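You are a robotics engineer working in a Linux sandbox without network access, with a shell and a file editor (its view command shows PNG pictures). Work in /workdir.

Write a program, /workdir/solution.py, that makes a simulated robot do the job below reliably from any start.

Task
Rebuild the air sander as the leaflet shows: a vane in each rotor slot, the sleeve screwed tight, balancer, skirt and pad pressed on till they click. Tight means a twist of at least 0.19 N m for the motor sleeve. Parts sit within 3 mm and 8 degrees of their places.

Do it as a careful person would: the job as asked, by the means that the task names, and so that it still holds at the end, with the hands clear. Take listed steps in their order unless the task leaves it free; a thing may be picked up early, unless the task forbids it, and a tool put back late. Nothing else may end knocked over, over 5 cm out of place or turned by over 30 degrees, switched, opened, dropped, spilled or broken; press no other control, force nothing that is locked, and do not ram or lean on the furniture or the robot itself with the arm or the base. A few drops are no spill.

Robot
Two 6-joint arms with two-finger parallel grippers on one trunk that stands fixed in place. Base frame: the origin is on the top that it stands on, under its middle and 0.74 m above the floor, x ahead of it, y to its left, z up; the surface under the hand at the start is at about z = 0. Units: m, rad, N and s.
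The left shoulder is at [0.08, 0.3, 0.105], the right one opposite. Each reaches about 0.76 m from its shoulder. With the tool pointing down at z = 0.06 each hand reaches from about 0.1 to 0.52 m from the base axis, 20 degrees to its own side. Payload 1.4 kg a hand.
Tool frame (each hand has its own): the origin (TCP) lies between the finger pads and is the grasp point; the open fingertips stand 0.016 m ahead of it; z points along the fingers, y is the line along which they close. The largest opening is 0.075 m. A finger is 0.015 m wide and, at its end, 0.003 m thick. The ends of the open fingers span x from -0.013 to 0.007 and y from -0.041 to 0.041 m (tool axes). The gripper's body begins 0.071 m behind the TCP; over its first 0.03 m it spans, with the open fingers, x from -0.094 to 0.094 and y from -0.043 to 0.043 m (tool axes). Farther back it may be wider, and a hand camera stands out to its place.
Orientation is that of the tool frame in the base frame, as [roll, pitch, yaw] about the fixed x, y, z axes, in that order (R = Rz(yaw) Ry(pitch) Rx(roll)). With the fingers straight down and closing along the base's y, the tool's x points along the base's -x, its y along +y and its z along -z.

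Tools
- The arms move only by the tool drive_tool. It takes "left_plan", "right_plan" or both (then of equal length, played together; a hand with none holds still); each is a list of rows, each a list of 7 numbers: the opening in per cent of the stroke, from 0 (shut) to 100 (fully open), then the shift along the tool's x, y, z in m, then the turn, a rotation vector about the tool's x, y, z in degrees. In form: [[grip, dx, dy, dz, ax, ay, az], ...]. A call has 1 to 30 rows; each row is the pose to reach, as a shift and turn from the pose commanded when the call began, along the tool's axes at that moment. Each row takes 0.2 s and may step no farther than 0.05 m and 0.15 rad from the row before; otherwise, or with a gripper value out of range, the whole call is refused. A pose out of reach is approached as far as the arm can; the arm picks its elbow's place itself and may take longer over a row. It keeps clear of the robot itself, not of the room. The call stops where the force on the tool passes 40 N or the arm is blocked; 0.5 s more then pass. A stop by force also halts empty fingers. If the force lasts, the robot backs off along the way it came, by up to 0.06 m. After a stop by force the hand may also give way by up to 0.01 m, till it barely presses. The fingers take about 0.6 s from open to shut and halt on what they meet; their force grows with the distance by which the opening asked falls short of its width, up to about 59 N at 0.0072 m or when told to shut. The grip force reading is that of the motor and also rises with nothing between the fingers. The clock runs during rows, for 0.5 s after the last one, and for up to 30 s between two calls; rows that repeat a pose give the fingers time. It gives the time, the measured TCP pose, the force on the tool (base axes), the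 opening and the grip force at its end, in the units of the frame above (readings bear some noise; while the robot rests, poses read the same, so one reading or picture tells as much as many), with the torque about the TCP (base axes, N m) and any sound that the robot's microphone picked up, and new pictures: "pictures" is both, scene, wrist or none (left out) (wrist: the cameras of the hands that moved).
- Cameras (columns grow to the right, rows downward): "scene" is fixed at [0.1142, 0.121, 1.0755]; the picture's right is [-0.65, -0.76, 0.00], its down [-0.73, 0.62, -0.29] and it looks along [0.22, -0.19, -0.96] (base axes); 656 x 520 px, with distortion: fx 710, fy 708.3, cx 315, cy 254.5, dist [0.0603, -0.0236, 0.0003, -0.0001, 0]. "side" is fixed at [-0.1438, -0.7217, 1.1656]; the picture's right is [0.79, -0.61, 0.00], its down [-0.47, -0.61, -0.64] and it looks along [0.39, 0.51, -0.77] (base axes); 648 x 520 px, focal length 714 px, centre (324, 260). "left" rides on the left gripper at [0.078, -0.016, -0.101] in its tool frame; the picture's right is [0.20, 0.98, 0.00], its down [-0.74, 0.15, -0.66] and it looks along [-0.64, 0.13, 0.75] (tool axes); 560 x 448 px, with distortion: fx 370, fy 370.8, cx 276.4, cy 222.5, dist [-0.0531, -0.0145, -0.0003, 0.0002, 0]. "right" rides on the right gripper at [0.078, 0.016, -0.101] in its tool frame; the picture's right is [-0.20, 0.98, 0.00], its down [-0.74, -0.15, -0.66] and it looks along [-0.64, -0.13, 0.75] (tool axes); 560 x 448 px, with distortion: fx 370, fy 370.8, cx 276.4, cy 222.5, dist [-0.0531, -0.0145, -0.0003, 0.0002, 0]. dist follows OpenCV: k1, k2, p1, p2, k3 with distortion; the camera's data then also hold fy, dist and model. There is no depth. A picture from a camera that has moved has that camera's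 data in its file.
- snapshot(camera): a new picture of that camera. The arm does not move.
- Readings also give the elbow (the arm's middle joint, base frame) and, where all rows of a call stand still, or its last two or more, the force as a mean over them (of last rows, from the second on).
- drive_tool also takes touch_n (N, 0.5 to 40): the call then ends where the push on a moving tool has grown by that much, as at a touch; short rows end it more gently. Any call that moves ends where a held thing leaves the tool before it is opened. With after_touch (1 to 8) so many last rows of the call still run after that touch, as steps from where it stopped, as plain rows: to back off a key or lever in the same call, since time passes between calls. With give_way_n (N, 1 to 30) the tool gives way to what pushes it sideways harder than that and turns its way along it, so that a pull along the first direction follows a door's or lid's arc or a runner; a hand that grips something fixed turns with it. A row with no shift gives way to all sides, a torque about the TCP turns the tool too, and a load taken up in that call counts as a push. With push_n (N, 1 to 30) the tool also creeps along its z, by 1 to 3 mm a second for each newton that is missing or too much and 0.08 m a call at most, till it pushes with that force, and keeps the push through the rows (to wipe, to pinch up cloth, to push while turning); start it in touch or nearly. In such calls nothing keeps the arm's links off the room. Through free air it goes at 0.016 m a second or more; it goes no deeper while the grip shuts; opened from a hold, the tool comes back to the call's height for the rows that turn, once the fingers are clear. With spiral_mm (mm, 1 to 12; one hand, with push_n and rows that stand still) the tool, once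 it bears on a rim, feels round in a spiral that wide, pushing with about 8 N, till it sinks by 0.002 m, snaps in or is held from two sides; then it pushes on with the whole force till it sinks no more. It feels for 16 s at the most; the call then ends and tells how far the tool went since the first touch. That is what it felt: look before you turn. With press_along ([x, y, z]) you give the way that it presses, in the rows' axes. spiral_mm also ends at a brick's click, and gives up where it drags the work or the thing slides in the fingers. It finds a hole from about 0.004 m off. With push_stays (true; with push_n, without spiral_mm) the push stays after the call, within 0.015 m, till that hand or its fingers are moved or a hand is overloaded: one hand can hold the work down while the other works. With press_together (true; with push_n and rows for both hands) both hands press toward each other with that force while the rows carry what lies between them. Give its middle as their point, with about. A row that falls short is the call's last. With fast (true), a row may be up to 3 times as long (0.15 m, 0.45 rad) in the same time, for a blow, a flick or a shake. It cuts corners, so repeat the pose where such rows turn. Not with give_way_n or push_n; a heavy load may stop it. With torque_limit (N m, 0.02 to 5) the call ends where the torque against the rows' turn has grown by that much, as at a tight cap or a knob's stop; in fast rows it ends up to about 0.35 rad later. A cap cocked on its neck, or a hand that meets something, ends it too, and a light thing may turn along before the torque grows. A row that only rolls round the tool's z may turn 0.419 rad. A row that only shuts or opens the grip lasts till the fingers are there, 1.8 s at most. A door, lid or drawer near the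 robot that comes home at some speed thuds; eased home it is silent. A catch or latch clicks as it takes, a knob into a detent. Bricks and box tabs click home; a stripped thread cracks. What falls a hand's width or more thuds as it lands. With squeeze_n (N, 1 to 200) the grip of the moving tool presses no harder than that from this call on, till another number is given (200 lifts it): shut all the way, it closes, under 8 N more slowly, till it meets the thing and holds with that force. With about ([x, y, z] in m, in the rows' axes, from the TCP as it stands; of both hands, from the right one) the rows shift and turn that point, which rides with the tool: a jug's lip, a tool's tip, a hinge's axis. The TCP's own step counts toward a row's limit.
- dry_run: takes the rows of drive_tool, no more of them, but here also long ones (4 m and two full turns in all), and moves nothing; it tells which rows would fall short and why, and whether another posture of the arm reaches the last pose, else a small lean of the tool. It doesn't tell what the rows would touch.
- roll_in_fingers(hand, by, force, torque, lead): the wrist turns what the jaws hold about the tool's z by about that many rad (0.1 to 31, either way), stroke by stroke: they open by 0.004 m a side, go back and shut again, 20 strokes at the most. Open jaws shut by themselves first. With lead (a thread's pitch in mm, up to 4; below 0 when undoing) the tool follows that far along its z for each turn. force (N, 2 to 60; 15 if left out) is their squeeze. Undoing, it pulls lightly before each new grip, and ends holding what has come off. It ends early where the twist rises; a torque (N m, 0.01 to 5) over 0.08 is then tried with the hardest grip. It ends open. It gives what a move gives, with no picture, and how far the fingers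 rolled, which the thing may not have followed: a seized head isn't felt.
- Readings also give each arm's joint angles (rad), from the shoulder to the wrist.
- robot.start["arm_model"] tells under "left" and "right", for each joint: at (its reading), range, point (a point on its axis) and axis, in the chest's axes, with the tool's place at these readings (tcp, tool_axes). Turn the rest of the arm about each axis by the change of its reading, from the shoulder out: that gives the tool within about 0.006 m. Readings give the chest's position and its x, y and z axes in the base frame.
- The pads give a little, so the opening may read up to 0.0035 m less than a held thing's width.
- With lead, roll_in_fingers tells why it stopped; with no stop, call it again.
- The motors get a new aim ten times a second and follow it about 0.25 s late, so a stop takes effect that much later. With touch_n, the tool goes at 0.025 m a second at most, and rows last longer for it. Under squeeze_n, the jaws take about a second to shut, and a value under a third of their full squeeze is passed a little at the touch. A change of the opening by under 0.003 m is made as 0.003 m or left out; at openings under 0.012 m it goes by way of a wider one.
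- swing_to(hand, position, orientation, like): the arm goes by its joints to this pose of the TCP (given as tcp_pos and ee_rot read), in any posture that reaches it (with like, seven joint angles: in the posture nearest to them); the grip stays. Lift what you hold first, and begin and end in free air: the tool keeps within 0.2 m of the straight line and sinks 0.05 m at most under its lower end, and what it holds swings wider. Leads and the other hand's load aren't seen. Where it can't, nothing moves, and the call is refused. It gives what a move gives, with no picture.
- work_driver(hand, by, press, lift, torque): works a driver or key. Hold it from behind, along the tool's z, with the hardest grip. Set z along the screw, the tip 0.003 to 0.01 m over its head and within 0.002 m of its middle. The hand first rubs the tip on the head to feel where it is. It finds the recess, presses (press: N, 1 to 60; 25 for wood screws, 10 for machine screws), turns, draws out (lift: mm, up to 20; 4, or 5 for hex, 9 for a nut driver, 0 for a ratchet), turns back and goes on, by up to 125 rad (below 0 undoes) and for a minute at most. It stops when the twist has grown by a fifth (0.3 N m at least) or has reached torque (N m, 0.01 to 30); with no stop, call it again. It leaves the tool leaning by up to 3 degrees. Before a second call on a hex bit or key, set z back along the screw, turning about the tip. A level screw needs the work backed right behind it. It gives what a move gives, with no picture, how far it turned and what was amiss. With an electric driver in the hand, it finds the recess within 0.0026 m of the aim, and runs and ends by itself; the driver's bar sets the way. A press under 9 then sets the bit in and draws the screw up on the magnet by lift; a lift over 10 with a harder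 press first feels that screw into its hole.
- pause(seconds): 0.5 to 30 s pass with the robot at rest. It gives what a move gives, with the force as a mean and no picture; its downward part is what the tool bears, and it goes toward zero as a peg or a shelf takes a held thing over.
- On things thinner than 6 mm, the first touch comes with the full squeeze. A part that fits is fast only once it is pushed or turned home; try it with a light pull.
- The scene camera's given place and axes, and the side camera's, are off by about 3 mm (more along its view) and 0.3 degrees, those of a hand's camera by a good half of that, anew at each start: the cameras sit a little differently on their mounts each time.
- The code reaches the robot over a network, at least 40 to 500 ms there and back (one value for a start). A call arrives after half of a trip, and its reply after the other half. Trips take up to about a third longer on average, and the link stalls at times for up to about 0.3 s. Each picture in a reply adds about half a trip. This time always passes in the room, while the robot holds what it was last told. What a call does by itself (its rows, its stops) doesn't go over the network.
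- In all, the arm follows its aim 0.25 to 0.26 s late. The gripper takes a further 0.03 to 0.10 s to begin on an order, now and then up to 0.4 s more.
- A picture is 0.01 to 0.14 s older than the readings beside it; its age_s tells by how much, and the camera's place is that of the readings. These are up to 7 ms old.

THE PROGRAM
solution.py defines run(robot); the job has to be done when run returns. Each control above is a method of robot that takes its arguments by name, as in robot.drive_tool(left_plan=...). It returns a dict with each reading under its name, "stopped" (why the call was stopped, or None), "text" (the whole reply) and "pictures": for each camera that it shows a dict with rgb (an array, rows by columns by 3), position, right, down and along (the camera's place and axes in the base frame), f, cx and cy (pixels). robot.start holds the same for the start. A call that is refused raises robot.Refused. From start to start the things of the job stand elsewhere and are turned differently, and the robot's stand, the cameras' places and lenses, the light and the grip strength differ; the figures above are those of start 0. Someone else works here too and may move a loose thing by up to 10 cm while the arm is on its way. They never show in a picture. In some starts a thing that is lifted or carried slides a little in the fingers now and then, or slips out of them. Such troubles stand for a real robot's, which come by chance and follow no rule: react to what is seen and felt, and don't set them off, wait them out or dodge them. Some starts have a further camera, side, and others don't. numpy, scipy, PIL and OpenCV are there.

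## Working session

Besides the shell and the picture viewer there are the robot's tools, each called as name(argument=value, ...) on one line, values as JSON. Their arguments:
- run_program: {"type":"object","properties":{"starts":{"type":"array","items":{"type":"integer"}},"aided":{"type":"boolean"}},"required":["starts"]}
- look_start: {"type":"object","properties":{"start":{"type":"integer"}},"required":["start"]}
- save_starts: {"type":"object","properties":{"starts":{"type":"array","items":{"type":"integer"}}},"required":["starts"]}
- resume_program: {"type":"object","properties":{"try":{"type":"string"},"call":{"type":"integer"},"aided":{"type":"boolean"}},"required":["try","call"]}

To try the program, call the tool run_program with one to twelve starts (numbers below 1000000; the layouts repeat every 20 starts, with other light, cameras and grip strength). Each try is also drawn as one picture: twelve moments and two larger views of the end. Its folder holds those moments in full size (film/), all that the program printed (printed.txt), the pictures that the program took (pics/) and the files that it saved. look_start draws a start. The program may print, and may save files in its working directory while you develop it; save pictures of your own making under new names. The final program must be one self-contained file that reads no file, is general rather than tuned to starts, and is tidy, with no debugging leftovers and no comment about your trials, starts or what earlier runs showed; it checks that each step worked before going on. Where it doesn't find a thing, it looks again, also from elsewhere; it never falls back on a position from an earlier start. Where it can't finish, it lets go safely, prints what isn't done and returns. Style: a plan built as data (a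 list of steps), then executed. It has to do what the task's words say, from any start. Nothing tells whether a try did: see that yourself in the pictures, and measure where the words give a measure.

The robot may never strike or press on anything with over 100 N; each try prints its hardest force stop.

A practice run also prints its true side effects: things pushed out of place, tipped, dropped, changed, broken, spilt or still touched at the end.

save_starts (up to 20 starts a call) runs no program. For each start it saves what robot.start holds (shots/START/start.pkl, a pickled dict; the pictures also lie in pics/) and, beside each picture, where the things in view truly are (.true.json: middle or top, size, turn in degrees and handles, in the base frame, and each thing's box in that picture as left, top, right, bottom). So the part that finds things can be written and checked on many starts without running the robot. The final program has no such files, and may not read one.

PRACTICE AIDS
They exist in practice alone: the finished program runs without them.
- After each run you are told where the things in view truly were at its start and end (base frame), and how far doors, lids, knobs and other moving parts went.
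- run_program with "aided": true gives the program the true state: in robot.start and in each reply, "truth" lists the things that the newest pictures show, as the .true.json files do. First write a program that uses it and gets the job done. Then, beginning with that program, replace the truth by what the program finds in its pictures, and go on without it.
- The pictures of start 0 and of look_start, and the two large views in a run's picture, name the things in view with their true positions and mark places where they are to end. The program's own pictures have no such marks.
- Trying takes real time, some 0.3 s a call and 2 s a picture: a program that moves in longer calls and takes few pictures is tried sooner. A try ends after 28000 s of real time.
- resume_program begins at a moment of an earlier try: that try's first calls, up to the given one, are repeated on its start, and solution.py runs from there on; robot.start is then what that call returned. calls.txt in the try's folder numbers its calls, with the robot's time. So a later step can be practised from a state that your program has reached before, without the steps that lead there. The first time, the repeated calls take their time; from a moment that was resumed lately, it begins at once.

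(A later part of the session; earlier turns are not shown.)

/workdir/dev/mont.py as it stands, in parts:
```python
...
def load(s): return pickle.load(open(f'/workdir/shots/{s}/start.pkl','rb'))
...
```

```bash
cd /workdir/runs; ls 035_start170 035_start170/film; for s in 170 171 172 173 174 175 176 177 178 179; do echo "== $s"; cat 035_start$s/printed.txt | head -20; done; head -30 035_start170/calls.txt
```

```text
035_start170:
calls.txt
film
film.png
pics
printed.txt
solution.py

035_start170/film:
00_0s.png
01_34s.png
02_95s.png
03_121s.png
04_172s.png
05_239s.png
06_341s.png
07_478s.png
08_664s.png
09_781s.png
10_917s.png
11_1025s.png
== 170
The sander is rebuilt.
== 171
The sander is rebuilt.
== 172
The sander is rebuilt.
== 173
The sander is rebuilt.
== 174
The sander is rebuilt.
== 175
The sander is rebuilt.
== 176
The sander is rebuilt.
== 177
The sander is rebuilt.
== 178
The sander is rebuilt.
== 179
The sander is rebuilt.
1 1.6 s swing_to
2 3.0 s swing_to
3 3.2 s snapshot
4 9.9 s drive_tool
5 10.1 s snapshot
6 12.4 s drive_tool
7 12.6 s snapshot
8 15.1 s drive_tool
9 15.3 s snapshot
10 18.0 s drive_tool
11 18.2 s snapshot
12 23.6 s drive_tool
13 23.8 s snapshot
14 25.9 s drive_tool
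15 26.1 s snapshot
16 29.3 s drive_tool
17 29.6 s snapshot
18 31.4 s drive_tool
19 34.5 s drive_tool
20 34.7 s snapshot
21 37.2 s drive_tool
22 37.4 s snapshot
23 39.9 s drive_tool
24 40.1 s snapshot
25 42.8 s drive_tool
26 43.1 s snapshot
27 45.7 s drive_tool
28 46.0 s snapshot
29 51.1 s drive_tool
30 51.3 s snapshot
```

View /workdir/runs/035_start170/film.png

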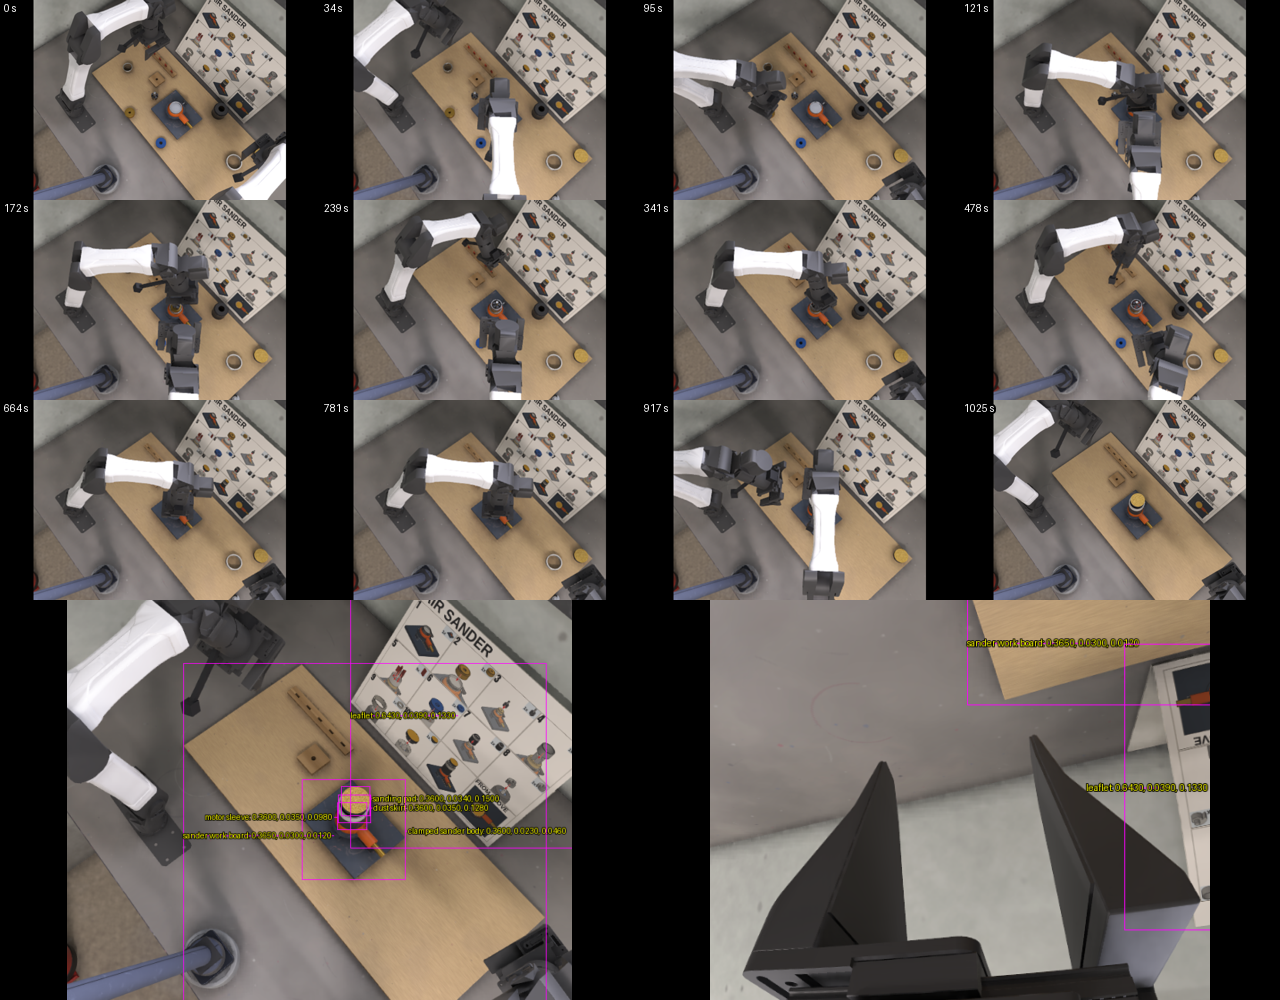

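```bash
cd /workdir; sed -n 1,420p solution.py
```

```text
"""Rebuilds the air sander with two arms.

PLAN, at the end of this file, lists the steps; run() carries them out one after another.

The arms are soft and their readings are a few millimetres off, so all is done by sight: models of the work station and of
the parts are fitted to the edges in the hands' pictures. One hand carries a part while the other watches it into its seat.
Each step ends with a look at its result; after a failure the hands back off, find the part anew and try again.
"""
import contextlib
import copy
import functools
import itertools
from collections import namedtuple

import cv2
import numpy as np
from scipy.spatial import ConvexHull
from scipy.spatial.transform import Rotation

MM = 0.001
DEG = np.pi / 180
UP = np.array([0.0, 0.0, 1.0])
SPINS = np.arange(24) * np.pi / 12
HANDS = ("left", "right")


# ---------------------------------------------------------------- poses

def rot(vector):
    return cv2.Rodrigues(np.array(vector, float))[0]


def rotvec(R):
    return Rotation.from_matrix(R).as_rotvec()


def unit(v):
    return np.asarray(v, float) / max(np.linalg.norm(v), 1e-12)


def pose(R, p=(0, 0, 0)):
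    T = np.eye(4)
    T[:3, :3], T[:3, 3] = R, p
    return T


def shift(x=0.0, y=0.0, z=0.0):
    return pose(np.eye(3), [x, y, z])


def turn(x=0.0, y=0.0, z=0.0):
    return pose(rot([x, y, z]))


def inv(T):
    return pose(T[:3, :3].T, -T[:3, :3].T @ T[:3, 3])


def apply(T, points):
    return np.asarray(points) @ T[:3, :3].T + T[:3, 3]


def moved(T, twist, about):
    """The pose shifted by twist[:3] and turned by twist[3:] about a point."""
    R = rot(twist[3:])
    return pose(R, about + twist[:3] - R @ about) @ T


def twist_to(goal, T, about):
    """The twist that moved() needs to bring T to the goal."""
    D = goal @ inv(T)
    return np.r_[apply(D, about) - about, rotvec(D[:3, :3])]


def skew(v):
    return np.cross(np.eye(3), v)


def wrap(angle, period=2 * np.pi):
    return (angle + period / 2) % period - period / 2


def tilt(T):
    return np.arccos(np.clip(T[2, 2], -1, 1))


def slanted(T, angle):
    """The pose tipped about a level axis until it has this tilt."""
    return pose(rot(unit(np.cross(T[:3, 2], UP)) * (tilt(T) - angle)) @ T[:3, :3], T[:3, 3])


def levelled(T, about):
    """The pose with that axis made upright which nearly is."""
    axis = T[:3, np.abs(T[2, :3]).argmax()]
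    lean = np.cross(axis * np.sign(axis[2]), UP)
    return moved(T, np.r_[0, 0, 0, lean], about) if np.linalg.norm(lean) < 0.3 else T


def yaw(T):
    return np.arctan2(T[1, 0] - T[0, 1], T[0, 0] + T[1, 1])


def toward(heading):
    return np.array([np.cos(heading), np.sin(heading), 0.0])


def tool_axes(heading, lean=0.0, roll=0.0):
    """The fingers down, then leaning toward the heading, then rolled about themselves."""
    return rot([0, 0, heading]) @ rot([0, -lean, 0]) @ np.diag([-1.0, 1, -1]) @ rot([0, 0, roll])


# ---------------------------------------------------------------- solids

class Lathe:
    """A turned solid. The profile runs anticlockwise through (radius, height, mark) in mm.

    The mark says when a ring shows in a picture: "c" also as a crease, "-" never, else as an outline."""

    def __init__(self, profile, place=np.eye(4), step=2.0):
        self.place, self.back = place, inv(place)
        self.rz = np.array([p[:2] for p in profile], float) * MM
        marks = [p[2] if len(p) > 2 else "o" for p in profile]
        self.run = np.roll(self.rz, -1, 0) - self.rz
        length = np.linalg.norm(self.run, axis=1)
        self.normal = np.c_[self.run[:, 1], -self.run[:, 0]] / length[:, None]
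        self.real = self.rz[:, 0] + np.roll(self.rz[:, 0], -1) > 0
        self.middle = apply(place, [0, 0, (self.rz[:, 1].max() + self.rz[:, 1].min()) / 2])
        self.reach = np.hypot(self.rz[:, 0].max(), np.ptp(self.rz[:, 1]) / 2)
        ring, angle, wall, share = [], [], [], []
        for i, mark in enumerate(marks):
            if self.rz[i, 0] > 0:
                n = int(np.clip(round(6.28 * self.rz[i, 0] / MM / step / 8), 2, 9)) * 8
                ring += [i] * n
                angle += list(np.arange(n) * 2 * np.pi / n)
            if self.real[i] and self.normal[i, 0] > 0.2 and length[i] > 1.9 * MM and mark != "-":
                n = max(1, round(length[i] / MM / step))
                wall += [i] * n
                share += list((np.arange(n) + 0.5) / n)
        ring, c, s = np.array(ring), np.cos(angle), np.sin(angle)
        points = np.c_[self.rz[ring, 0] * c, self.rz[ring, 0] * s, self.rz[ring, 1]]
        faces = [np.c_[n[:, 0] * c, n[:, 0] * s, n[:, 1]] for n in (self.normal[ring - 1], self.normal[ring])]
        marks = np.array(marks)[ring]
        self.cloud = apply(place, points)
        self.rows = np.stack([points, np.c_[-s, c, 0 * c]] + faces, 1)[marks != "-"]
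        self.creases = marks[marks != "-"] == "c"
        self.wall, self.share = np.array(wall * 2, int), np.array(share * 2)
        self.side = np.repeat([1.0, -1.0], len(wall))

    def placed(self, T):
        """The same solid, carried to a pose."""
        solid = copy.copy(self)
        solid.place, solid.back = T @ self.place, self.back @ inv(T)
        solid.middle, solid.cloud = apply(T, self.middle), apply(T, self.cloud)
        return solid

    def edges(self, eye):
        """The points, tangents and outward normals (0 on a crease) of the edges that face the eye."""
        e = apply(self.back, eye)
        rims = facing(self.rows, self.creases, e)
        r, z = (self.rz[self.wall] + self.run[self.wall] * self.share[:, None]).T
        nr, nz = self.normal[self.wall].T
        cosine = (r - nz * (e[2] - z) / nr) / max(np.hypot(e[0], e[1]), 1e-6)
        angle = np.arctan2(e[1], e[0]) + self.side * np.arccos(np.clip(cosine, -1, 1))
        c, s = np.cos(angle), np.sin(angle)
        walls = np.stack([np.c_[r * c, r * s, z], np.c_[-nz * c, -nz * s, nr], np.c_[nr * c, nr * s, nz]], 1)
        rows = np.r_[rims, walls[np.abs(cosine) < 1]] @ self.place[:3, :3].T
        rows[:, 0] += self.place[:3, 3]
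        return rows

    def hides(self, points, eye):
        """Which of the points the solid hides from the eye."""
        p, e = apply(self.back, points), apply(self.back, eye)
        d = (e - p) / np.linalg.norm(e - p, axis=1)[:, None]
        (nr, nz), start, run = self.normal[self.real].T, self.rz[self.real], self.run[self.real]
        h = nr * start[:, 0] + nz * start[:, 1] - nz * p[:, 2:]
        g = -nz * d[:, 2:]
        a = nr ** 2 * (d[:, :2] ** 2).sum(1)[:, None] - g * g
        b = nr ** 2 * (d[:, :2] * p[:, :2]).sum(1)[:, None] - g * h
        disc = b * b - a * (nr ** 2 * (p[:, :2] ** 2).sum(1)[:, None] - h * h)
        hit = np.zeros(len(p), bool)
        for sign in (1, -1):
            s = (-b + sign * np.sqrt(np.maximum(disc, 0))) / np.where(np.abs(a) < 1e-12, 1e-12, a)
            r = np.hypot(p[:, :1] + s * d[:, :1], p[:, 1:2] + s * d[:, 1:2]) - start[:, 0]
            z = p[:, 2:] + s * d[:, 2:] - start[:, 1]
            along = (r * run[:, 0] + z * run[:, 1]) / (run ** 2).sum(1)
            on_face = (along >= 0) & (along <= 1) & (np.abs(r * nr + z * nz) < 1e-5)
            hit |= ((disc > -1e-14) & (s > 0.8 * MM) & on_face).any(1)
        return hit

    def distance(self, points):
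        """How far the points lie outside the solid; negative inside."""
        p = apply(self.back, points)
        start, run = self.rz[self.real], self.run[self.real]
        r, z = np.hypot(p[:, :1], p[:, 1:2]) - start[:, 0], p[:, 2:] - start[:, 1]
        along = np.clip((r * run[:, 0] + z * run[:, 1]) / (run ** 2).sum(1), 0, 1)
        crossing = ((z > 0) != (z > run[:, 1])) & ((z * run[:, 0] - r * run[:, 1]) * run[:, 1] > 0)
        return np.hypot(r - along * run[:, 0], z - along * run[:, 1]).min(1) * (1 - 2 * (crossing.sum(1) % 2))


class Block:
    """A convex solid with the given corners in mm. use(a, b) picks the edges that show in pictures."""

    def __init__(self, corners, step=4.0, creases=False, grown=0.0, use=lambda a, b: True):
        corners = np.array(corners, float)
        hull = ConvexHull(corners * MM)
        self.planes = np.unique(hull.equations.round(7), axis=0) - [0, 0, 0, grown * MM]
        self.middle = (corners.max(0) + corners.min(0)) / 2 * MM
        self.reach = np.linalg.norm(corners * MM - self.middle, axis=1).max() + grown * MM
        self.creases, rows, cloud = creases, [], list(corners * MM)
        for i, (face, others) in enumerate(zip(hull.simplices, hull.neighbors)):
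            for k, j in enumerate(others):
                a, b = corners[np.sort(np.delete(face, k))]
                f, g = hull.equations[[i, j], :3]
                if i < j and f @ g < 0.99:
                    n = max(1, int(np.linalg.norm(b - a) / step))
                    points = (a + (b - a) * (np.arange(n)[:, None] + 1) / (n + 1)) * MM
                    cloud += list(points)
                    rows += [(p, unit(b - a), f, g) for p in points] if use(a, b) else []
        self.rows, self.cloud = np.array(rows).reshape(-1, 4, 3), np.array(cloud)

    def edges(self, eye):
        return facing(self.rows, self.creases, eye)

    def hides(self, points, eye):
        far = np.linalg.norm(eye - points, axis=1)
        rate = (eye - points) / far[:, None] @ self.planes[:, :3].T
        s = -(points @ self.planes[:, :3].T + self.planes[:, 3]) / np.where(np.abs(rate) < 1e-9, 1e-9, rate)
        enter = np.maximum(np.where(rate < 0, s, -9).max(1), 0)
        return np.minimum(np.where(rate >= 0, s, 9).min(1), far) - enter > 0.3 * MM

    def distance(self, points):
        return (points @ self.planes[:, :3].T + self.planes[:, 3]).max(1)


def unseen(a, b):
    """Picks no edge: for solids that only take up room."""
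    return False


def box(x0, x1, y0, y1, z0, z1, **options):
    return Block([(x, y, z) for x in (x0, x1) for y in (y0, y1) for z in (z0, z1)], **options)


def facing(rows, creases, eye):
    """Of edge points (place, tangent and the normals of both faces), those that the eye sees as an edge."""
    p, t, f, g = rows.transpose(1, 0, 2)
    a, b = ((eye - p) * f).sum(1) > 0, ((eye - p) * g).sum(1) > 0
    return np.stack([p, t, (f + g) * (a != b)[:, None]], 1)[(a != b) | (a & b & creases)]


def hidden(points, eye, bodies):
    """Which points the bodies, each a list of solids with its pose, hide from the eye."""
    out = np.zeros(len(points), bool)
    for solids, T in bodies:
        back = inv(T)
        p, e = apply(back, points), apply(back, eye)
        d = (p - e) / np.linalg.norm(p - e, axis=1)[:, None]
        for solid in solids:
            to = solid.middle - e
            near = ~out & (to @ to - (d @ to) ** 2 < solid.reach ** 2)
            if near.any():
                out[near] = solid.hides(p[near], e)
    return out


def clearance(solids, T, bodies, enough=0.02):
    """The least distance between the solids at a pose and the bodies, as far as it is under enough."""
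    middles, reaches = np.array([s.middle for s in solids]), np.array([s.reach for s in solids])
    for others, P in bodies:
        there = inv(P) @ T
        back, places = inv(there), apply(there, middles)
        for other in others:
            if (np.linalg.norm(places - other.middle, axis=1) - reaches).min() - other.reach < enough:
                for i in np.flatnonzero(other.distance(places) - reaches < enough):
                    enough = min(enough, other.distance(apply(there, solids[i].cloud)).min(),
                                 solids[i].distance(apply(back, other.cloud)).min())
    return enough


# ---------------------------------------------------------------- pictures

class View:
    """A picture with its camera's lens and pose, and the bodies that stood in the way when it was taken."""

    def __init__(self, picture):
        self.rgb = picture["rgb"]
        self.smooth = cv2.GaussianBlur(self.rgb.astype(np.float32), (0, 0), 0.7)
        u, _, v = np.linalg.svd(np.c_[picture["right"], picture["down"], picture["along"]])
        self.T = pose(u @ v, picture["position"])
        self.f = np.array([picture["f"], picture.get("fy", picture["f"])])
        self.c = np.array([picture["cx"], picture["cy"]])
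        self.dist = np.array(picture.get("dist", np.zeros(5)), float)
        self.screens = []

    @property
    def eye(self):
        return self.T[:3, 3]

    def red(self):
        """The same picture with nothing but its red things in it, as bright in shadow as in light."""
        view, redness = copy.copy(self), self.smooth @ np.float32([1, -2, 1])
        peak = cv2.blur(cv2.dilate(cv2.blur(redness, (3, 3)), np.ones((15, 15))), (7, 7))
        view.smooth = np.dstack([redness * 50 / np.maximum(peak, 28)] * 3)
        return view

    def project(self, points):
        X = (np.asarray(points) - self.eye) @ self.T[:3, :3]
        xy = X[..., :2] / np.maximum(X[..., 2:], 1e-3)
        x, y = xy[..., 0], xy[..., 1]
        k1, k2, p1, p2, k3 = self.dist
        r2 = np.minimum(x * x + y * y, 1.5)
        bend = np.stack([2 * p1 * x * y + p2 * (r2 + 2 * x * x), p1 * (r2 + 2 * y * y) + 2 * p2 * x * y], -1)
        return (xy * (1 + r2 * (k1 + r2 * (k2 + r2 * k3)))[..., None] + bend) * self.f + self.c

    def inside(self, uv, border=3):
        return ((uv > border) & (uv < np.array(self.rgb.shape[1::-1]) - 1 - border)).all(-1)

    def rays(self, uv):
        lens = np.array([[self.f[0], 0, self.c[0]], [0, self.f[1], self.c[1]], [0, 0, 1]])
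        xy = cv2.undistortPoints(np.array(uv, float).reshape(-1, 1, 2), lens, self.dist)[:, 0]
        return np.c_[xy, np.ones(len(xy))] @ self.T[:3, :3].T

    def sight_line(self, pixel):
        return self.eye, self.rays([pixel])[0]

    def on_level(self, uv, z):
        d = self.rays(uv)
        return self.eye + d * ((z - self.eye[2]) / np.minimum(d[:, 2], -1e-6))[:, None]

    def sample(self, uv, image=None):
        uv = np.asarray(uv, np.float32)
        image = self.smooth if image is None else image
        return cv2.remap(image, uv[..., 0], uv[..., 1], cv2.INTER_LINEAR, borderMode=cv2.BORDER_REPLICATE)

    def outline(self, solids, T, others=()):
        """The edge points of a body that show: places, pixels and normals in the picture (outward, on an outline)."""
        eye = apply(inv(T), self.eye)
        rows = np.concatenate([s.edges(eye) for s in solids]) @ T[:3, :3].T
        rows[:, 0] += T[:3, 3]
        rows = rows[self.inside(self.project(rows[:, 0]))]
        p, t, out = rows[~hidden(rows[:, 0], self.eye, [(solids, T), *others, *self.screens])].transpose(1, 0, 2)
        uv = self.project(p)
        along = self.project(p + t * 1e-4) - uv
        normal = np.c_[along[:, 1], -along[:, 0]] / np.maximum(np.linalg.norm(along, axis=1), 1e-9)[:, None]
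        outward = ((self.project(p + out * 1e-4) - uv) * normal).sum(1)
        return p, uv, normal * np.where(outward < 0, -1, 1)[:, None]

    def silhouette(self, points):
        """The pixels within the hull of some points."""
        corners = cv2.convexHull(self.project(points).clip(-2000, 2000).round().astype(np.int32))
        return cv2.fillConvexPoly(np.zeros(self.rgb.shape[:2], np.uint8), corners, 1)

    def slopes(self, p, uv, about):
        """How the pixels of points move for a shift and for a turn about a point."""
        grad = np.stack([self.project(p + d) - uv for d in np.eye(3) * 1e-5], -1) * 1e5
        return np.concatenate([grad, np.cross((p - about)[:, None], grad)], -1)

    def match(self, uv, normal, spread):
        """For each edge point, the offset to the likeliest edge in the picture and that edge's strength."""
        reach = int(2.5 * spread + 2.5)
        offsets = np.arange(-reach, reach + 0.1, 0.5)
        line = uv[:, None] + normal[:, None] * offsets[None, :, None]
        along = np.c_[-normal[:, 1], normal[:, 0]][:, None] * 1.3
        colour = (self.sample(line - along) + self.sample(line) + self.sample(line + along)) / 3
        g = np.linalg.norm(colour[:, 2:] - colour[:, :-2], axis=2)
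        left, mid, right = g[:, :-2], g[:, 1:-1], g[:, 2:]
        strength = edge_strength(mid)
        score = strength * ((mid >= left) & (mid > right)) * np.exp(-0.5 * (offsets[2:-2] / (1.3 * spread)) ** 2)
        i, k = np.arange(len(uv)), score.argmax(1)
        a, b, c = left[i, k], mid[i, k], right[i, k]
        offset = offsets[2:-2][k] + 0.25 * (a - c) / np.minimum(a - 2 * b + c, -1e-6)
        return np.where(score[i, k] > 0, offset, 0), strength[i, k] * (score[i, k] > 0)

    @functools.lru_cache(4)
    def ridges(self):
        """How strong an edge runs through each pixel, for eight directions of the edge's normal."""
        gx, gy = [cv2.Sobel(self.smooth, -1, *d, scale=0.125) for d in ((1, 0), (0, 1))]
        xx, yy, xy = [cv2.transform(a, np.ones((1, 3))) for a in (gx * gx, gy * gy, gx * gy)]
        g, angle = np.sqrt(xx + yy), 0.5 * np.arctan2(2 * xy, xx - yy)
        v, u = np.indices(g.shape, dtype=np.float32)
        sides = [cv2.remap(g, u + s * np.cos(angle), v + s * np.sin(angle), cv2.INTER_LINEAR) for s in (-1, 1)]
        on = (g >= sides[0]) & (g > sides[1]) & (g > 5)
        maps, askew = np.zeros((8, *g.shape), np.uint8), wrap(angle[on] - np.arange(8)[:, None] * np.pi / 8, np.pi)
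        maps[:, on] = edge_strength(g[on]) * np.maximum(0, 1 - (askew / 0.5) ** 2) * 255
        return maps

    @functools.lru_cache(10)
    def edge_maps(self, blur):
        """How near each pixel lies to a strong edge of each direction."""
        blurred = (cv2.GaussianBlur(ridge * np.float32(2.5 * blur), (0, 0), blur) for ridge in self.ridges())
        return np.array([np.minimum(image, 204).astype(np.uint8) for image in blurred])

    def probes(self, solids, T, about, others):
        """Some of a body's edge points that show: pixels, normals and slopes."""
        p, uv, normal = self.outline(solids, T, others)
        keep = np.linspace(0, len(p) - 1, min(len(p), 150)).astype(int)
        return uv[keep], normal[keep], self.slopes(p[keep], uv[keep], about)

    def votes(self, probes, twists, blur):
        """For each of many small twists of a body, how many of its probes come to lie on edges."""
        (uv, normal, slopes), maps = probes, self.edge_maps(blur)
        sector = np.rint(np.arctan2(normal[:, 1], normal[:, 0]) * 8 / np.pi).astype(int) % 8
        u, v = [np.clip(uv[:, i] + 0.5 + twists @ slopes[:, i].T, 0, maps.shape[2 - i] - 1).astype(int) for i in (0, 1)]
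        return maps[sector, v, u].sum(1, dtype=int) / 255


def edge_strength(step):
    return np.minimum(step ** 2 / (step ** 2 + 10.0 ** 2) * np.sqrt(np.sqrt(step + 10)) / 2.7, 1)


def spread_of(shifts, turns, R=np.eye(3)):
    """The covariance of a pose with these standard deviations along and about the axes R."""
    axes = np.kron(np.eye(2), R)
    return axes @ np.diag(np.r_[np.broadcast_to(shifts, 3), np.broadcast_to(turns, 3)] ** 2) @ axes.T


def search(views, solids, T, prior, about, others, count):
    """Poses within the prior at which many of a body's edges lie on edges in the pictures, the best first."""
    seen = [(view, view.probes(solids, T, about, others)) for view in views]
```

```bash
cd /workdir; cat dev/ev.py; cat dev/mo.py; ls runs/035_start170/pics | head -20; ls runs/035_start170/pics | wc -l; grep -v "snapshot\|drive_tool" runs/035_start170/calls.txt | head -40
```

```text
"""ev.py run start call [before after]: the pictures round a call of a final-build run"""
import sys,glob,os,subprocess
r,s,c=map(int,sys.argv[1:4]); a,b=map(int,sys.argv[4:6]) if len(sys.argv)>4 else (2,2)
d=f'/workdir/runs/{r:03d}_start{s}'
calls=[l.split() for l in open(d+'/calls.txt')]
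snaps=[int(l[0]) for l in calls if l[-1]=='snapshot']
pics=[p for p in sorted(glob.glob(d+'/pics/*.png'),key=lambda p:int(os.path.basename(p).split('_')[0])) if not os.path.basename(p).startswith('000')]
assert len(pics)==len(snaps),(len(pics),len(snaps))
k=sum(n<=c for n in snaps)
print(' '.join(pics[max(k-a,0):k+b]))
print([(snaps[i],os.path.basename(pics[i])) for i in range(max(k-a,0),min(k+b,len(pics)))],file=sys.stderr)
import sys,cv2,numpy as np
fs=sys.argv[2:]; n=int(sys.argv[1])
ims=[cv2.resize(cv2.imread(f),(560,448)) for f in fs]
for i,f in zip(ims,fs): cv2.putText(i,f.split('/')[-1],(5,20),0,0.6,(0,0,255),2)
while len(ims)%n: ims.append(np.zeros_like(ims[0]))
cv2.imwrite('/workdir/v/a.png',np.vstack([np.hstack(ims[i:i+n]) for i in range(0,len(ims),n)]))
000_left.json
000_left.png
000_right.json
000_right.png
000_scene.json
000_scene.png
000_side.json
000_side.png
003_scene.json
003_scene.png
006_left.json
006_left.png
008_left.json
008_left.png
011_left.json
011_left.png
013_left.json
013_left.png
016_left.json
016_left.png
506
1 1.6 s swing_to
2 3.0 s swing_to
```

```bash
cd /workdir; sed -n 1560,1830p solution.py
```

```text
                break
        if slim and move.grip.width > 3:
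            arm.dip(part.middle(), 4 * MM)
        arm.hold = inv(arm.pose()) @ part.T
        arm.hold[1, 3] = inv(G)[1, 3]
        arm.grip = move.grip
        arm.set_opening(0.0, 6)
        arm.set_opening(0.0, 200)
        if not self.grips(arm):
            arm.set_opening(opening(move.grip, move.spare))
            raise Lost(part, "between the jaws")
        arm.load = part

    def grips(self, arm):
        """Whether the jaws' gap suits the grip."""
        return -5 * MM < arm.gap - arm.grip.width * MM < 2 * MM

    def lift(self, arm):
        """Lifts the load a little, or all the way where it sits on the sander, and sees how it is held."""
        arm.weight = arm.grip.weight
        arm.slide(shift(z=max(0.02, self.way_out(arm))) @ arm.pose())
        self.measure(arm, [self.look(arm)], loose=True)

    def height(self, arm, goal):
        """How far the load is over the goal."""
        return (arm.pose() @ arm.hold)[2, 3] - goal[2, 3]

    def sink(self, arm, goal):
        """Lowers the load toward the goal with a few newtons at most."""
        for depth in (min(self.height(arm, goal) + 2 * MM, 0.012), 0.01):
            arm.dip((arm.pose() @ arm.hold)[:3, 3], depth)
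            if not 1.3 * MM < self.height(arm, goal) < 0.012:
                return

    def release(self, arm, spare=0.009):
        """Lets the load go and draws the hand back."""
        part = arm.load
        part.T = arm.pose() @ arm.hold
        arm.weight = 0.0
        arm.set_opening(opening(arm.grip, spare))
        arm.load = None
        arm.slide(shift(z=0.008) @ arm.pose() @ shift(z=-0.025))

    def best_goal(self, arm, goals, above):
        """The goal that is easiest to reach with the load as it is held, or None."""
        tools = np.array(goals) @ inv(arm.hold)
        cost = strain(arm, tools) + strain(arm, shift(z=above) @ tools)
        for k in np.argsort(cost):
            if np.isfinite(cost[k]) and self.fits(arm.load, goals[k], inv(arm.hold), opening(arm.grip, 0.004), MM, -MM):
                return goals[k]
        return None

    def free_rests(self, part, T, slant=None):
        """For each free place on the board, the nearest to T first, the poses in which the part may be laid there."""
        slant = np.pi / 2 * (tilt(T) > LYING) if slant is None else slant
        centred = pose(slanted(T, slant)[:3, :3]) @ shift(z=-part.height / 2)
        level = BOARD_TOP - apply(centred, part.cloud)[:, 2].min()
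        ball = [box(-1, 1, -1, 1, -1, 1, use=unseen)]
        bodies = [(STATION[1:], np.eye(4))] + self.room[1:] + self.things(part)
        wanted = np.hypot(part.radius, part.height / 2) + 0.018
        places = [np.array([x, y, 0.025]) for x in np.arange(-0.11, 0.13, 0.03) for y in np.arange(-0.32, 0.32, 0.03)]
        for place in sorted(places, key=lambda place: np.linalg.norm(place - T[:3, 3])):
            if clearance(ball, shift(*place), bodies, wanted) >= wanted:
                yield [shift(*place[:2], level) @ turn(z=angle) @ centred for angle in SPINS[::2]]

    def lay_down(self, arm, goal):
        """Lays the load on the board."""
        self.travel(arm, arm.posture(shift(z=0.015) @ goal @ inv(arm.hold))[0])
        self.measure(arm, [self.look(arm)])
        arm.slide(shift(z=0.004) @ goal @ inv(arm.hold), 0.006)
        self.sink(arm, shift(z=-MM) @ goal)
        self.release(arm, 0.018)

    def put_aside(self, arm):
        for goals in self.free_rests(arm.load, arm.pose() @ arm.hold):
            goal = self.best_goal(arm, goals, 0.02)
            if goal is not None:
                return self.lay_down(arm, goal)
        raise Failed(f"there is no place to put the {arm.load.kind}")

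    def stopover(self, part, goals, above):
        """A move to a place on the board from which the part can go on to one of the goals."""
        moves = []
        for options in itertools.islice(self.free_rests(part, part.T), 0, 60, 3):
            onward = [(self.plan(part, T, goals, above), T) for T in options[::1 if part.period > 0.1 else 12]]
            for second, T in sorted((entry for entry in onward if entry[0]), key=lambda entry: entry[0].cost)[:3]:
                first = self.plan(part, part.T, [T] if part.period > 0.1 else options, 0.02)
                moves += [first._replace(cost=first.cost + 2 * second.cost)] if first else []
            if len(moves) > 8:
                break
        if not moves:
            raise Lost(part, "within reach")
        return min(moves, key=lambda move: move.cost)

    def righting(self, part):
        """A move that tips an overturned part onto its foot, or onto its side, or at least takes it to a handier place."""
        handy = pose(part.T[:3, :3], [-0.05, np.copysign(0.26, part.T[1, 3]), 0])
        for slant in (0.0, 0.3, 0.6, np.pi / 2, tilt(part.T)):
            if 0 <= tilt(part.T) - slant < 1.5:
                for options in itertools.islice(self.free_rests(part, handy, slant), 0, 30, 5):
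                    move = self.plan(part, part.T, shift(z=2 * MM) @ options, 0.02)
                    if move:
                        return move
        raise Lost(part, "lying so that it can be set upright")

    def fetch(self, part, goals, above):
        """Picks a part up in such a way that it can go to one of the goals."""
        for _ in range(7):
            fallen = overturned(part, part.T)
            direct = None if fallen else self.plan(part, part.T, goals, above)
            move = self.righting(part) if fallen else direct or self.stopover(part, goals, above)
            if self.approach(part, move):
                self.take(part, move)
                self.lift(move.arm)
                if direct:
                    return
                self.lay_down(move.arm, move.goal)
                if fallen:
                    self.sight(part, self.look(move.arm))
        raise Failed(f"the {part.kind} could not be picked up")


# ---------------------------------------------------------------- building

# action: what is done. base: the part that guides this one. The rest in mm: the level at which the part is let go, how far
# over it the part enters its fit and clears all below it, and how closely it is lined up along its own x and y.
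Step = namedtuple("Step", "action kind base level entry clear play")

# The level of the sleeve when it is screwed home, its thread's pitch, and the twist (N m) that it is given: well over
# the 0.19 asked for, since the joint's friction blurs the reading.
SLEEVE_HOME, THREAD_PITCH, TIGHT = 70.5 * MM, 1.5 * MM, 0.32

# How high a part waits over its fit, where a vane is let go over its seat, and the offsets tried if a part does not go in.
HOVER = 3.5 * MM
OVER_SLOT = shift(x=0.4 * MM, z=13 * MM)
PECKS = np.array([(0, 0), (0.5, 0), (0, 0.4), (0, -0.4), (-0.6, 0), (0.5, 0.7), (0.5, -0.7)]) * MM


def in_slot(rotor, slot):
    """The pose of a vane that sits in a slot."""
    return pose(rot([0, 0, yaw(rotor) + slot * SLOT_PITCH]), apply(rotor, [0, 0, 0.03])) @ shift(x=0.0112, z=-0.02)


class Builder(Handler):
    """Carries out the steps of the plan."""

    def __init__(self, robot):
        super().__init__(robot)
        self.slots = {}

    def holder(self, part):
        return next((arm for arm in self.arms if arm.load is part), None)

    def both(self, arm):
        """Pictures from this hand and from the other."""
        return [self.look(arm), self.look(self.other(arm))]

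    def seats(self, step):
        """The poses in which the step's part may be let go."""
        base = self.part(step.base).T if step.base else np.eye(4)
        if step.kind == "vane":
            return [in_slot(base, slot) @ OVER_SLOT @ turn(z=flip) for slot in self.empty_slots() for flip in (0, np.pi)]
        x, y, _ = apply(base, [PIN * (step.base == "balancer"), 0, (step.level + step.entry) * MM - base[2, 3]])
        return [shift(x, y, step.level * MM) @ turn(z=angle) for angle in ([-np.pi / 2] if step.kind == "balancer" else SPINS)]

    def watch_base(self, step, goal, views):
        """The goal, corrected by where the pictures show the guiding part."""
        if step.base:
            try:
                self.refresh(self.part(step.base), views, 0.3 * MM, [0.005, 0.005, 0.04 if step.kind == "vane" else 0.02])
            except Lost:
                return goal
            self.turn_vanes_along()
        return min(self.seats(step), key=lambda seat: np.abs(seat - goal).sum())

    def align(self, arm, step, goal, offset, play):
        """Looks and nudges until the foot of the load is at an offset from the goal. Returns the goal as last seen."""
        spin = {"vane": 0.03, "balancer": 0.035}.get(step.kind, 0.3)
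        spread = spread_of([*play, max(1.4 * MM, 2 * play[0])], [0.03, 0.03, spin], goal[:3, :3])
        for looks_left in range(7, -1, -1):
            views = self.both(arm)
            self.measure(arm, views)
            goal = self.watch_base(step, goal, views)
            aim = goal @ offset
            off = twist_to(aim, arm.pose() @ arm.hold, aim[:3, 3])
            lined_up = off @ np.linalg.solve(spread, off) < 2.0
            if lined_up or not looks_left or not arm.settle(aim @ inv(arm.hold), aim[:3, 3], spread * 0.6, 1):
                return goal

    def lower(self, arm, step, goal):
        """Lowers the load into its fit. Tells whether it went in."""
        self.sink(arm, goal)
        if step.entry > 12 and self.height(arm, goal) < (step.entry - 1) * MM:
            arm.follow(arm.line(shift(z=-self.height(arm, goal) - 3 * MM) @ arm.pose(), 0.004), free=False)
            self.sink(arm, goal)
        self.measure(arm, self.both(arm))
        if step.action == "press":
            return self.push_home(arm, step, goal)
        return self.height(arm, goal) < min(0.55 * step.entry, 4) * MM

    def push_home(self, arm, step, goal):
        """Presses on the load harder and harder until it clicks."""
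        home = arm.posture(shift(z=-self.height(arm, goal)) @ arm.pose(), arm.q)[0]
        for force in range(4, 29, 4):
            if arm.load.clicked or (force > 12 and self.height(arm, goal) > (step.entry - 3) * MM):
                break
            lead = arm.push(goal[:3, 3], -UP * force)
            arm.send([home + lead + arm.lead(lead)] * 2, 0.6)
        arm.send([home + arm.lag.mean(0)] * 2, 0.6)
        return arm.load.clicked

    def insert(self, arm, step, goals):
        """Takes the load to its seat and lets it go there."""
        above, play = (step.clear + 10) * MM, np.array(step.play) * MM
        goal = self.best_goal(arm, goals, above)
        if goal is None:
            self.put_aside(arm)
            raise Failed(f"the {step.kind} had to be taken anew")
        outward = np.copysign(1, goal[:2, 0] @ goal[:2, 3])
        waiting = shift(outward * 8 * MM * (step.kind == "vane"), 0, above)
        postures = [arm.posture(goal @ offset @ inv(arm.hold))[0] for offset in (waiting, np.eye(4))]
        self.travel(arm, postures[0])
        self.aim_camera(self.other(arm), goal[:3, 3] + UP * above / 2, 0.2, 0.5, postures)
        goal = self.align(arm, step, goal, waiting, np.full(2, (1.2 if step.clear > step.entry + 5 else 4) * MM))
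        for peck in PECKS:
            hover = shift(*peck * outward, step.entry * MM + HOVER)
            arm.slide(goal @ hover @ inv(arm.hold), 0.006)
            goal = self.align(arm, step, goal, hover, play)
            if self.lower(arm, step, goal):
                self.release(arm)
                return goal
        raise Failed(f"the {step.kind} would not go in")

    def sits(self, part, step):
        """Whether a part, as last seen, is where the step puts it."""
        off = np.abs(part.T[:3, 3] - self.seats(step)[0][:3, 3])
        if step.action == "press":
            return part.clicked and off.max() < 3 * MM
        return off[:2].max() < 2 * MM and off[2] < (2.5 if part.kind == "sleeve" else 1.3) * MM and tilt(part.T) < 3 * DEG

    def place(self, step):
        """Puts a part on the sander, pressing it home where the step says so, and checks how it sits."""
        part = self.part(step.kind)
        if not self.holder(part):
            if part.T is None:
                self.find_again(part)
            part.seated = self.sits(part, step)
            if part.seated:
                return
            part.clicked = False
            self.fetch(part, self.seats(step), (step.clear + 10) * MM)
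        arm = self.holder(part)
        goal = self.insert(arm, step, self.seats(step))
        part.T = pose(rot([0, 0, yaw(part.T)]), goal[:3, 3])
        self.refresh(part, self.both(arm), np.array([1, 1, 2]) * MM, [0.025, 0.025, 0.05])
        part.seated = self.sits(part, step)
        if not part.seated:
            raise Failed(f"the {part.kind} does not sit right")

    press = place

    # The vanes.

    def turn_vanes_along(self):
        """Notes that the fitted vanes have followed the rotor."""
        for slot, vane in self.slots.items():
            vane.T = in_slot(self.part("rotor").T, slot)

    def spin_rotor(self, angle):
        """Turns the rotor in its seat by the shaft."""
        rotor = self.part("rotor")
```

```bash
cd /workdir; sed -n 1830,2064p solution.py
```

```text
        rotor = self.part("rotor")
        rest = rotor.T
        move = self.plan(rotor, rest, [rest @ turn(z=angle)], 0)
        if not move or not self.approach(rotor, move):
            raise Failed("the rotor cannot be turned")
        arm = move.arm
        self.take(rotor, move)
        turns = np.linspace(0, angle, int(abs(angle) / 0.1) + 2)[1:]
        poses = np.array([moved(arm.pose(), np.r_[0, 0, 0, 0, 0, a], rest[:3, 3]) for a in turns])
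        arm.follow(arm.posture(poses, arm.q)[0], free=False)
        self.release(arm)
        rotor.T = pose(rot([0, 0, yaw(rotor.T)]), rest[:3, 3])
        self.turn_vanes_along()
        self.refresh(rotor, [self.look(arm)], 0.4 * MM, [0.01, 0.01, 0.1])
        self.turn_vanes_along()

    def in_rotor(self, vane, slots, views):
        """Tells whether the pictures show the vane in one of these slots, and notes it as seated if it is all the way down."""
        others, fits = self.obstacles(vane), []
        for slot, z in itertools.product(slots, (0, 0.006, 0.012)):
            seat = in_slot(self.part("rotor").T, slot)
            prior = spread_of(np.array([1, 0.3, 2.5]) * MM, [0.02, 0.05, 0.02], seat[:3, :3])
            fits.append((vane.find(views, shift(z=z) @ seat, prior, others, 2), slot, seat))
        fit, slot, seat = max(fits, key=lambda entry: entry[0].score)
        if fit.quality < 0.25:
            return False
        vane.T = fit.T
        if fit.T[2, 3] - seat[2, 3] < 2.5 * MM:
            vane.seated, self.slots[slot] = True, vane
        return True

    def empty_slots(self):
        return [slot for slot in range(SLOTS) if slot not in self.slots]

    def find_vane(self, vane):
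        """Looks for a lost vane: in the rotor if it was last seen there, else on the table."""
        if vane.last is not None and np.hypot(*vane.last[:2, 3]) < 0.04:
            views = [view for arm in self.arms for view in self.look_at(arm, UP * 0.11, 0.2, 0.85)]
            self.refresh(self.part("rotor"), views, 0.4 * MM, [0.01, 0.01, 0.1])
            self.turn_vanes_along()
            if not self.in_rotor(vane, self.empty_slots(), views):
                self.track_vane(vane, views)
        self.find_again(vane)

    def turn_end_up(self, vane, goals, above):
        """Names that end of a fallen vane its top with which it can go to one of the goals. Tells whether there is one."""
        for T in [vane.T] + [vane.upturned(vane.T)] * int(tilt(vane.T) > LYING):
            if self.plan(vane, T, goals, above):
                vane.T = T
                return True
        return False

    def stand_up(self, vane):
        """Stands a fallen vane on the block."""
        stands = [shift(*BLOCK.middle[:2] + [x, y], BLOCK.cloud[:, 2].max()) @ turn(z=angle)
                  for x, y in itertools.product((-0.014, 0.014), repeat=2) for angle in SPINS]
        stands = [T for T in stands if self.plan(vane, T, [T], 0.02)]
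        if not self.holder(vane):
            self.turn_end_up(vane, stands, 0.02)
            self.fetch(vane, stands, 0.02)
        arm = self.holder(vane)
        goal = self.best_goal(arm, stands, 0.02)
        if goal is None:
            raise Failed("a vane cannot be stood up")
        self.lay_down(arm, goal)

    def fetch_vane(self, vane, step):
        """Picks a vane up by its faces, first turning an empty slot toward the arm if none is at hand."""
        above = (step.clear + 10) * MM
        if self.holder(vane) or (tilt(vane.T) > TILTED and not self.turn_end_up(vane, self.seats(step), above)):
            self.stand_up(vane)
        arm = min(self.arms, key=lambda arm: np.linalg.norm(arm.foot - vane.middle()))
        for _ in range(3):
            turns = [wrap(np.pi + arm.heading(np.zeros(3)) - np.arctan2(seat[1, 3], seat[0, 3])) for seat in self.seats(step)]
            goals = [seat for seat, angle in zip(self.seats(step), turns) if abs(angle) < 1.25]
            angle = min(turns, key=abs)
            if abs(angle) < 0.3 or (goals and self.plan(vane, vane.T, goals, above)):
                break
            self.spin_rotor(np.clip(angle + np.sign(angle) * 0.6 * (len(self.slots) < SLOTS - 1), -2, 2))
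        self.fetch(vane, goals or self.seats(step), above)

    def drop_in(self, step):
        """Puts one more vane into the rotor."""
        loose = [part for part in self.parts if part.kind == "vane" and not part.seated]
        vane = min(loose, key=lambda part: -2 if self.holder(part) else -1 if part.T is None else np.linalg.norm(part.T[:2, 3]))
        if vane.T is None:
            self.find_vane(vane)
        if vane.seated:
            return
        if not self.holder(vane) or self.holder(vane).grip.width > 3:
            self.fetch_vane(vane, step)
        arm = self.holder(vane)
        goal = self.insert(arm, step, self.seats(step))
        views = self.both(arm)
        self.watch_base(step, goal, views)
        slot = min(self.empty_slots(), key=lambda slot: np.linalg.norm((in_slot(self.part("rotor").T, slot) - goal)[:2, 3]))
        if not self.in_rotor(vane, [slot], views):
            raise Lost(vane, "in its slot")
        if not vane.seated:
            raise Failed("a vane stands proud of its slot")

    # The sleeve.

    def screw(self, step):
        """Turns the sleeve down stroke by stroke, with a grip so light that it slips once the sleeve is well tight."""
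        sleeve = self.part(step.kind)

        def ring(arm, first, last):
            angles = np.linspace(first, last, int(abs(last - first) / 0.12) + 2) + arm.heading(np.zeros(3))
            return np.array([shift(z=sleeve.T[2, 3] - 4 * MM) @ grasp(GRIPS[sleeve.kind], angle, 12 * DEG) for angle in angles])

        choices = [(strain(arm, ring(arm, -sweep, sweep)).max() - 9 * sweep, arm, sweep)
                   for arm in self.arms for sweep in (1.6, 1.3, 1.0, 0.7)]
        cost, arm, sweep = min(choices, key=lambda choice: choice[0])
        if not np.isfinite(cost):
            raise Failed("the sleeve cannot be reached")
        self.park(self.other(arm))
        self.set_jaws(arm, STROKE)
        self.travel(arm, arm.posture(ring(arm, 0, 0)[0] @ shift(z=-BACK_OFF))[0])
        self.look(arm)
        arm.slide(ring(arm, 0, 0)[0])
        angle, squeeze = 0.0, 8
        for _ in range(int(45 / sweep / 2) + 4):
            arm.follow(arm.posture(ring(arm, angle, sweep))[0])
            idle = abs(arm.aim - arm.q)[5]
            self.refresh(sleeve, [self.look(arm)], np.array([0.3, 0.3, 1]) * MM, [0.01, 0.01, 0.05])
            low = sleeve.T[2, 3] < SLEEVE_HOME + 1.5 * MM
            arm.set_opening(0.0, squeeze)
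            arm.send([arm.aim], 0.6)
            start, twist = arm.pose(), 0.0
            for turns in np.split(np.linspace(0, -2 * sweep, 29)[1:], 2):
                poses = np.array([shift(z=a * THREAD_PITCH / (2 * np.pi)) @ turn(z=a) @ start for a in turns])
                arm.follow(arm.posture(poses)[0], free=False)
                angle, twist = sweep + turns[-1], (abs(arm.aim - arm.q)[5] - idle) * STIFFNESS[5]
                if twist > TIGHT:
                    break
            arm.set_opening(STROKE, 200)
            if twist > TIGHT and low:
                arm.follow(arm.posture(ring(arm, angle, 0))[0])
                arm.slide(arm.pose() @ shift(z=-BACK_OFF))
                self.refresh(sleeve, [self.look(arm)], np.array([0.3, 0.3, 1]) * MM, [0.01, 0.01, 0.05])
                return
            if low and twist > 0.1:
                squeeze = min(squeeze + 8, 32)
        raise Failed("the sleeve did not come tight")

    # When something has gone wrong.

    def recover(self, failure, afresh):
        """Brings both hands into free air and forgets what can no longer be trusted. Afresh, they put down what they hold."""
        for arm in self.arms:
            part = arm.load
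            if part and part.seated:
                self.release(arm)
            elif part and not (self.grips(arm) and self.still_held(arm)):
                part.T, arm.load, arm.weight = arm.pose() @ arm.hold, None, 0.0
                part.lose()
            elif part and part.clicked:
                self.release(arm)
            if not arm.load:
                arm.set_opening(max(arm.opening, min(arm.gap + 0.01, STROKE)), 200)
            if self.room_for(arm, arm.q, self.obstacles(), 0.015) < 0.015:
                self.back_away(arm)
        if isinstance(failure, Lost) and not failure.part.seated and not self.holder(failure.part):
            failure.part.lose()
        for part in self.parts if afresh else ():
            part.shunned += [] if part.tried is None else [part.tried]
            part.tried = None
            if self.holder(part):
                self.put_aside(self.holder(part))

    def still_held(self, arm):
        """Whether a vane, too thin to tell by the jaws' gap, is still to be seen between them."""
        try:
            if arm.load.kind == "vane":
                self.measure(arm, [self.look(arm)], loose=True)
        except Lost:
            return False
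        return True

    def attempt(self, work, *arguments, tries=6):
        """Does a piece of work, with fresh tries after failures. Returns the last failure, or None."""
        failure = None
        for count in range(tries):
            try:
                if failure:
                    self.recover(failure, afresh=count % 2 == 0)
                work(*arguments)
                return None
            except Exception as new_failure:
                failure = new_failure
        return failure

    def set_up(self):
        for arm in self.arms:
            self.find_mount(arm, self.robot.start["pictures"][arm.hand])
        self.find_station()
        self.find_parts()

    def clear_hands(self):
        """Lays down what the hands still hold and parks them."""
        for arm in self.arms:
            if arm.load:
                self.put_aside(arm)
        for arm in self.arms:
            self.park(arm)


# ---------------------------------------------------------------- the job

PLAN = [Step("place", "rear plate", None, 74, 6.1, 6.1, (0.45, 0.45)),
        Step("place", "rotor", "rear plate", 81, 10, 10, (0.45, 0.45)),
        Step("place", "cylinder", "rear plate", 88.7, 2.3, 48.3, (0.35, 0.35)),
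        *[Step("drop_in", "vane", "rotor", 104, 7, 8, (0.55, 0.28))] * SLOTS,
        Step("place", "front plate", "rotor", 111, 26, 26, (0.4, 0.4)),
        Step("place", "sleeve", None, 76, 4, 61, (0.45, 0.45)),
        Step("screw", "sleeve", None, 76, 4, 61, None),
        Step("press", "balancer", "rotor", 127, 10, 10, (0.4, 0.4)),
        Step("press", "skirt", "sleeve", 119.3, 6.5, 30, (0.4, 0.4)),
        Step("press", "pad", "balancer", 139, 8, 8, (0.4, 0.4))]


def run(robot):
    builder, left = Builder(robot), list(PLAN)
    failure = builder.attempt(builder.set_up, tries=3)
    while left and not failure:
        failure = builder.attempt(getattr(builder, left[0].action), left[0])
        if not failure:
            left.pop(0)
    if failure:
        print(f"Stopped because {failure}. Not done:", ", ".join(f"{step.action} {step.kind}" for step in left))
    if builder.attempt(builder.clear_hands, tries=3):
        print("The hands could not be cleared.")
    elif not failure:
        print("The sander is rebuilt.")
```

```bash
cd /workdir/dev; cat ../runs/035_start170/pics/011_left.json; cat > vz.py <<'E'
"""vz.py RUN start:x,y ...: for each try, the last clear view of the rotor before the front plate goes on"""
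import sys,glob,os,json,cv2,numpy as np
r=int(sys.argv[1]); tiles=[]
for a in sys.argv[2:]:
    s,xy=a.split(':'); x,y=map(float,xy.split(','))
    d=f'/workdir/runs/{r:03d}_start{s}/pics'
    pics=sorted([p for p in glob.glob(d+'/*.png') if 'left' in p or 'right' in p],key=lambda p:int(os.path.basename(p).split('_')[0]))
    rows=[]
    for p in pics:
        j=json.load(open(p[:-4]+'.json'))
        R=np.array([j['right'],j['down'],j['along']]); X=R@(np.array([x,y,0.112])-j['position'])
        if X[2]<0.08 or X[2]>0.26: continue
        u,v=X[:2]/X[2]*j['f']+[j['cx'],j['cy']]; h=int(0.045*j['f']/X[2])
        if not(40<u<520 and 40<v<410): continue
        im=cv2.imread(p); c=cv2.getRectSubPix(im,(2*h,2*h),(float(u),float(v))).astype(int)
        blue=((c[...,0]-c[...,2]>55)&(c[...,0]-c[...,1]>30)).mean()
        rows.append((p,blue,c.astype(np.uint8),-j['along'][2]))
    k=next(i for i in range(len(rows)//3,len(rows)) if rows[i][1]>0.03 and rows[i+1][1]+rows[i+2][1]>0.03)
    for p,b,c,dn in rows[k-4:k]:
        t=cv2.resize(c,(300,300),interpolation=cv2.INTER_CUBIC); t=np.clip((t/255.)**0.7*255,0,255).astype(np.uint8)
        cv2.putText(t,f'{s} {os.path.basename(p)[:-4]}',(3,16),0,0.55,(0,255,255),2); tiles.append(t)
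cv2.imwrite('/workdir/v/a.png',np.vstack([np.hstack(tiles[i:i+4]) for i in range(0,len(tiles),4)]))
E
python3 vz.py 35 170:0.36,0.036 173:0.31,0.085 176:0.36,0.085 177:0.36,0.085
```

```text
{"position": [0.1915, 0.1247, 0.2978], "right": [-0.1896, 0.9777, -0.0894], "down": [0.5238, 0.1778, 0.8331], "along": [0.8304, 0.1111, -0.5458], "f": 370.0, "cx": 276.4, "cy": 222.5, "fy": 370.8, "dist": [-0.0531, -0.0145, -0.0003, 0.0002, 0], "model": "radial", "age_s": 0.029}
```

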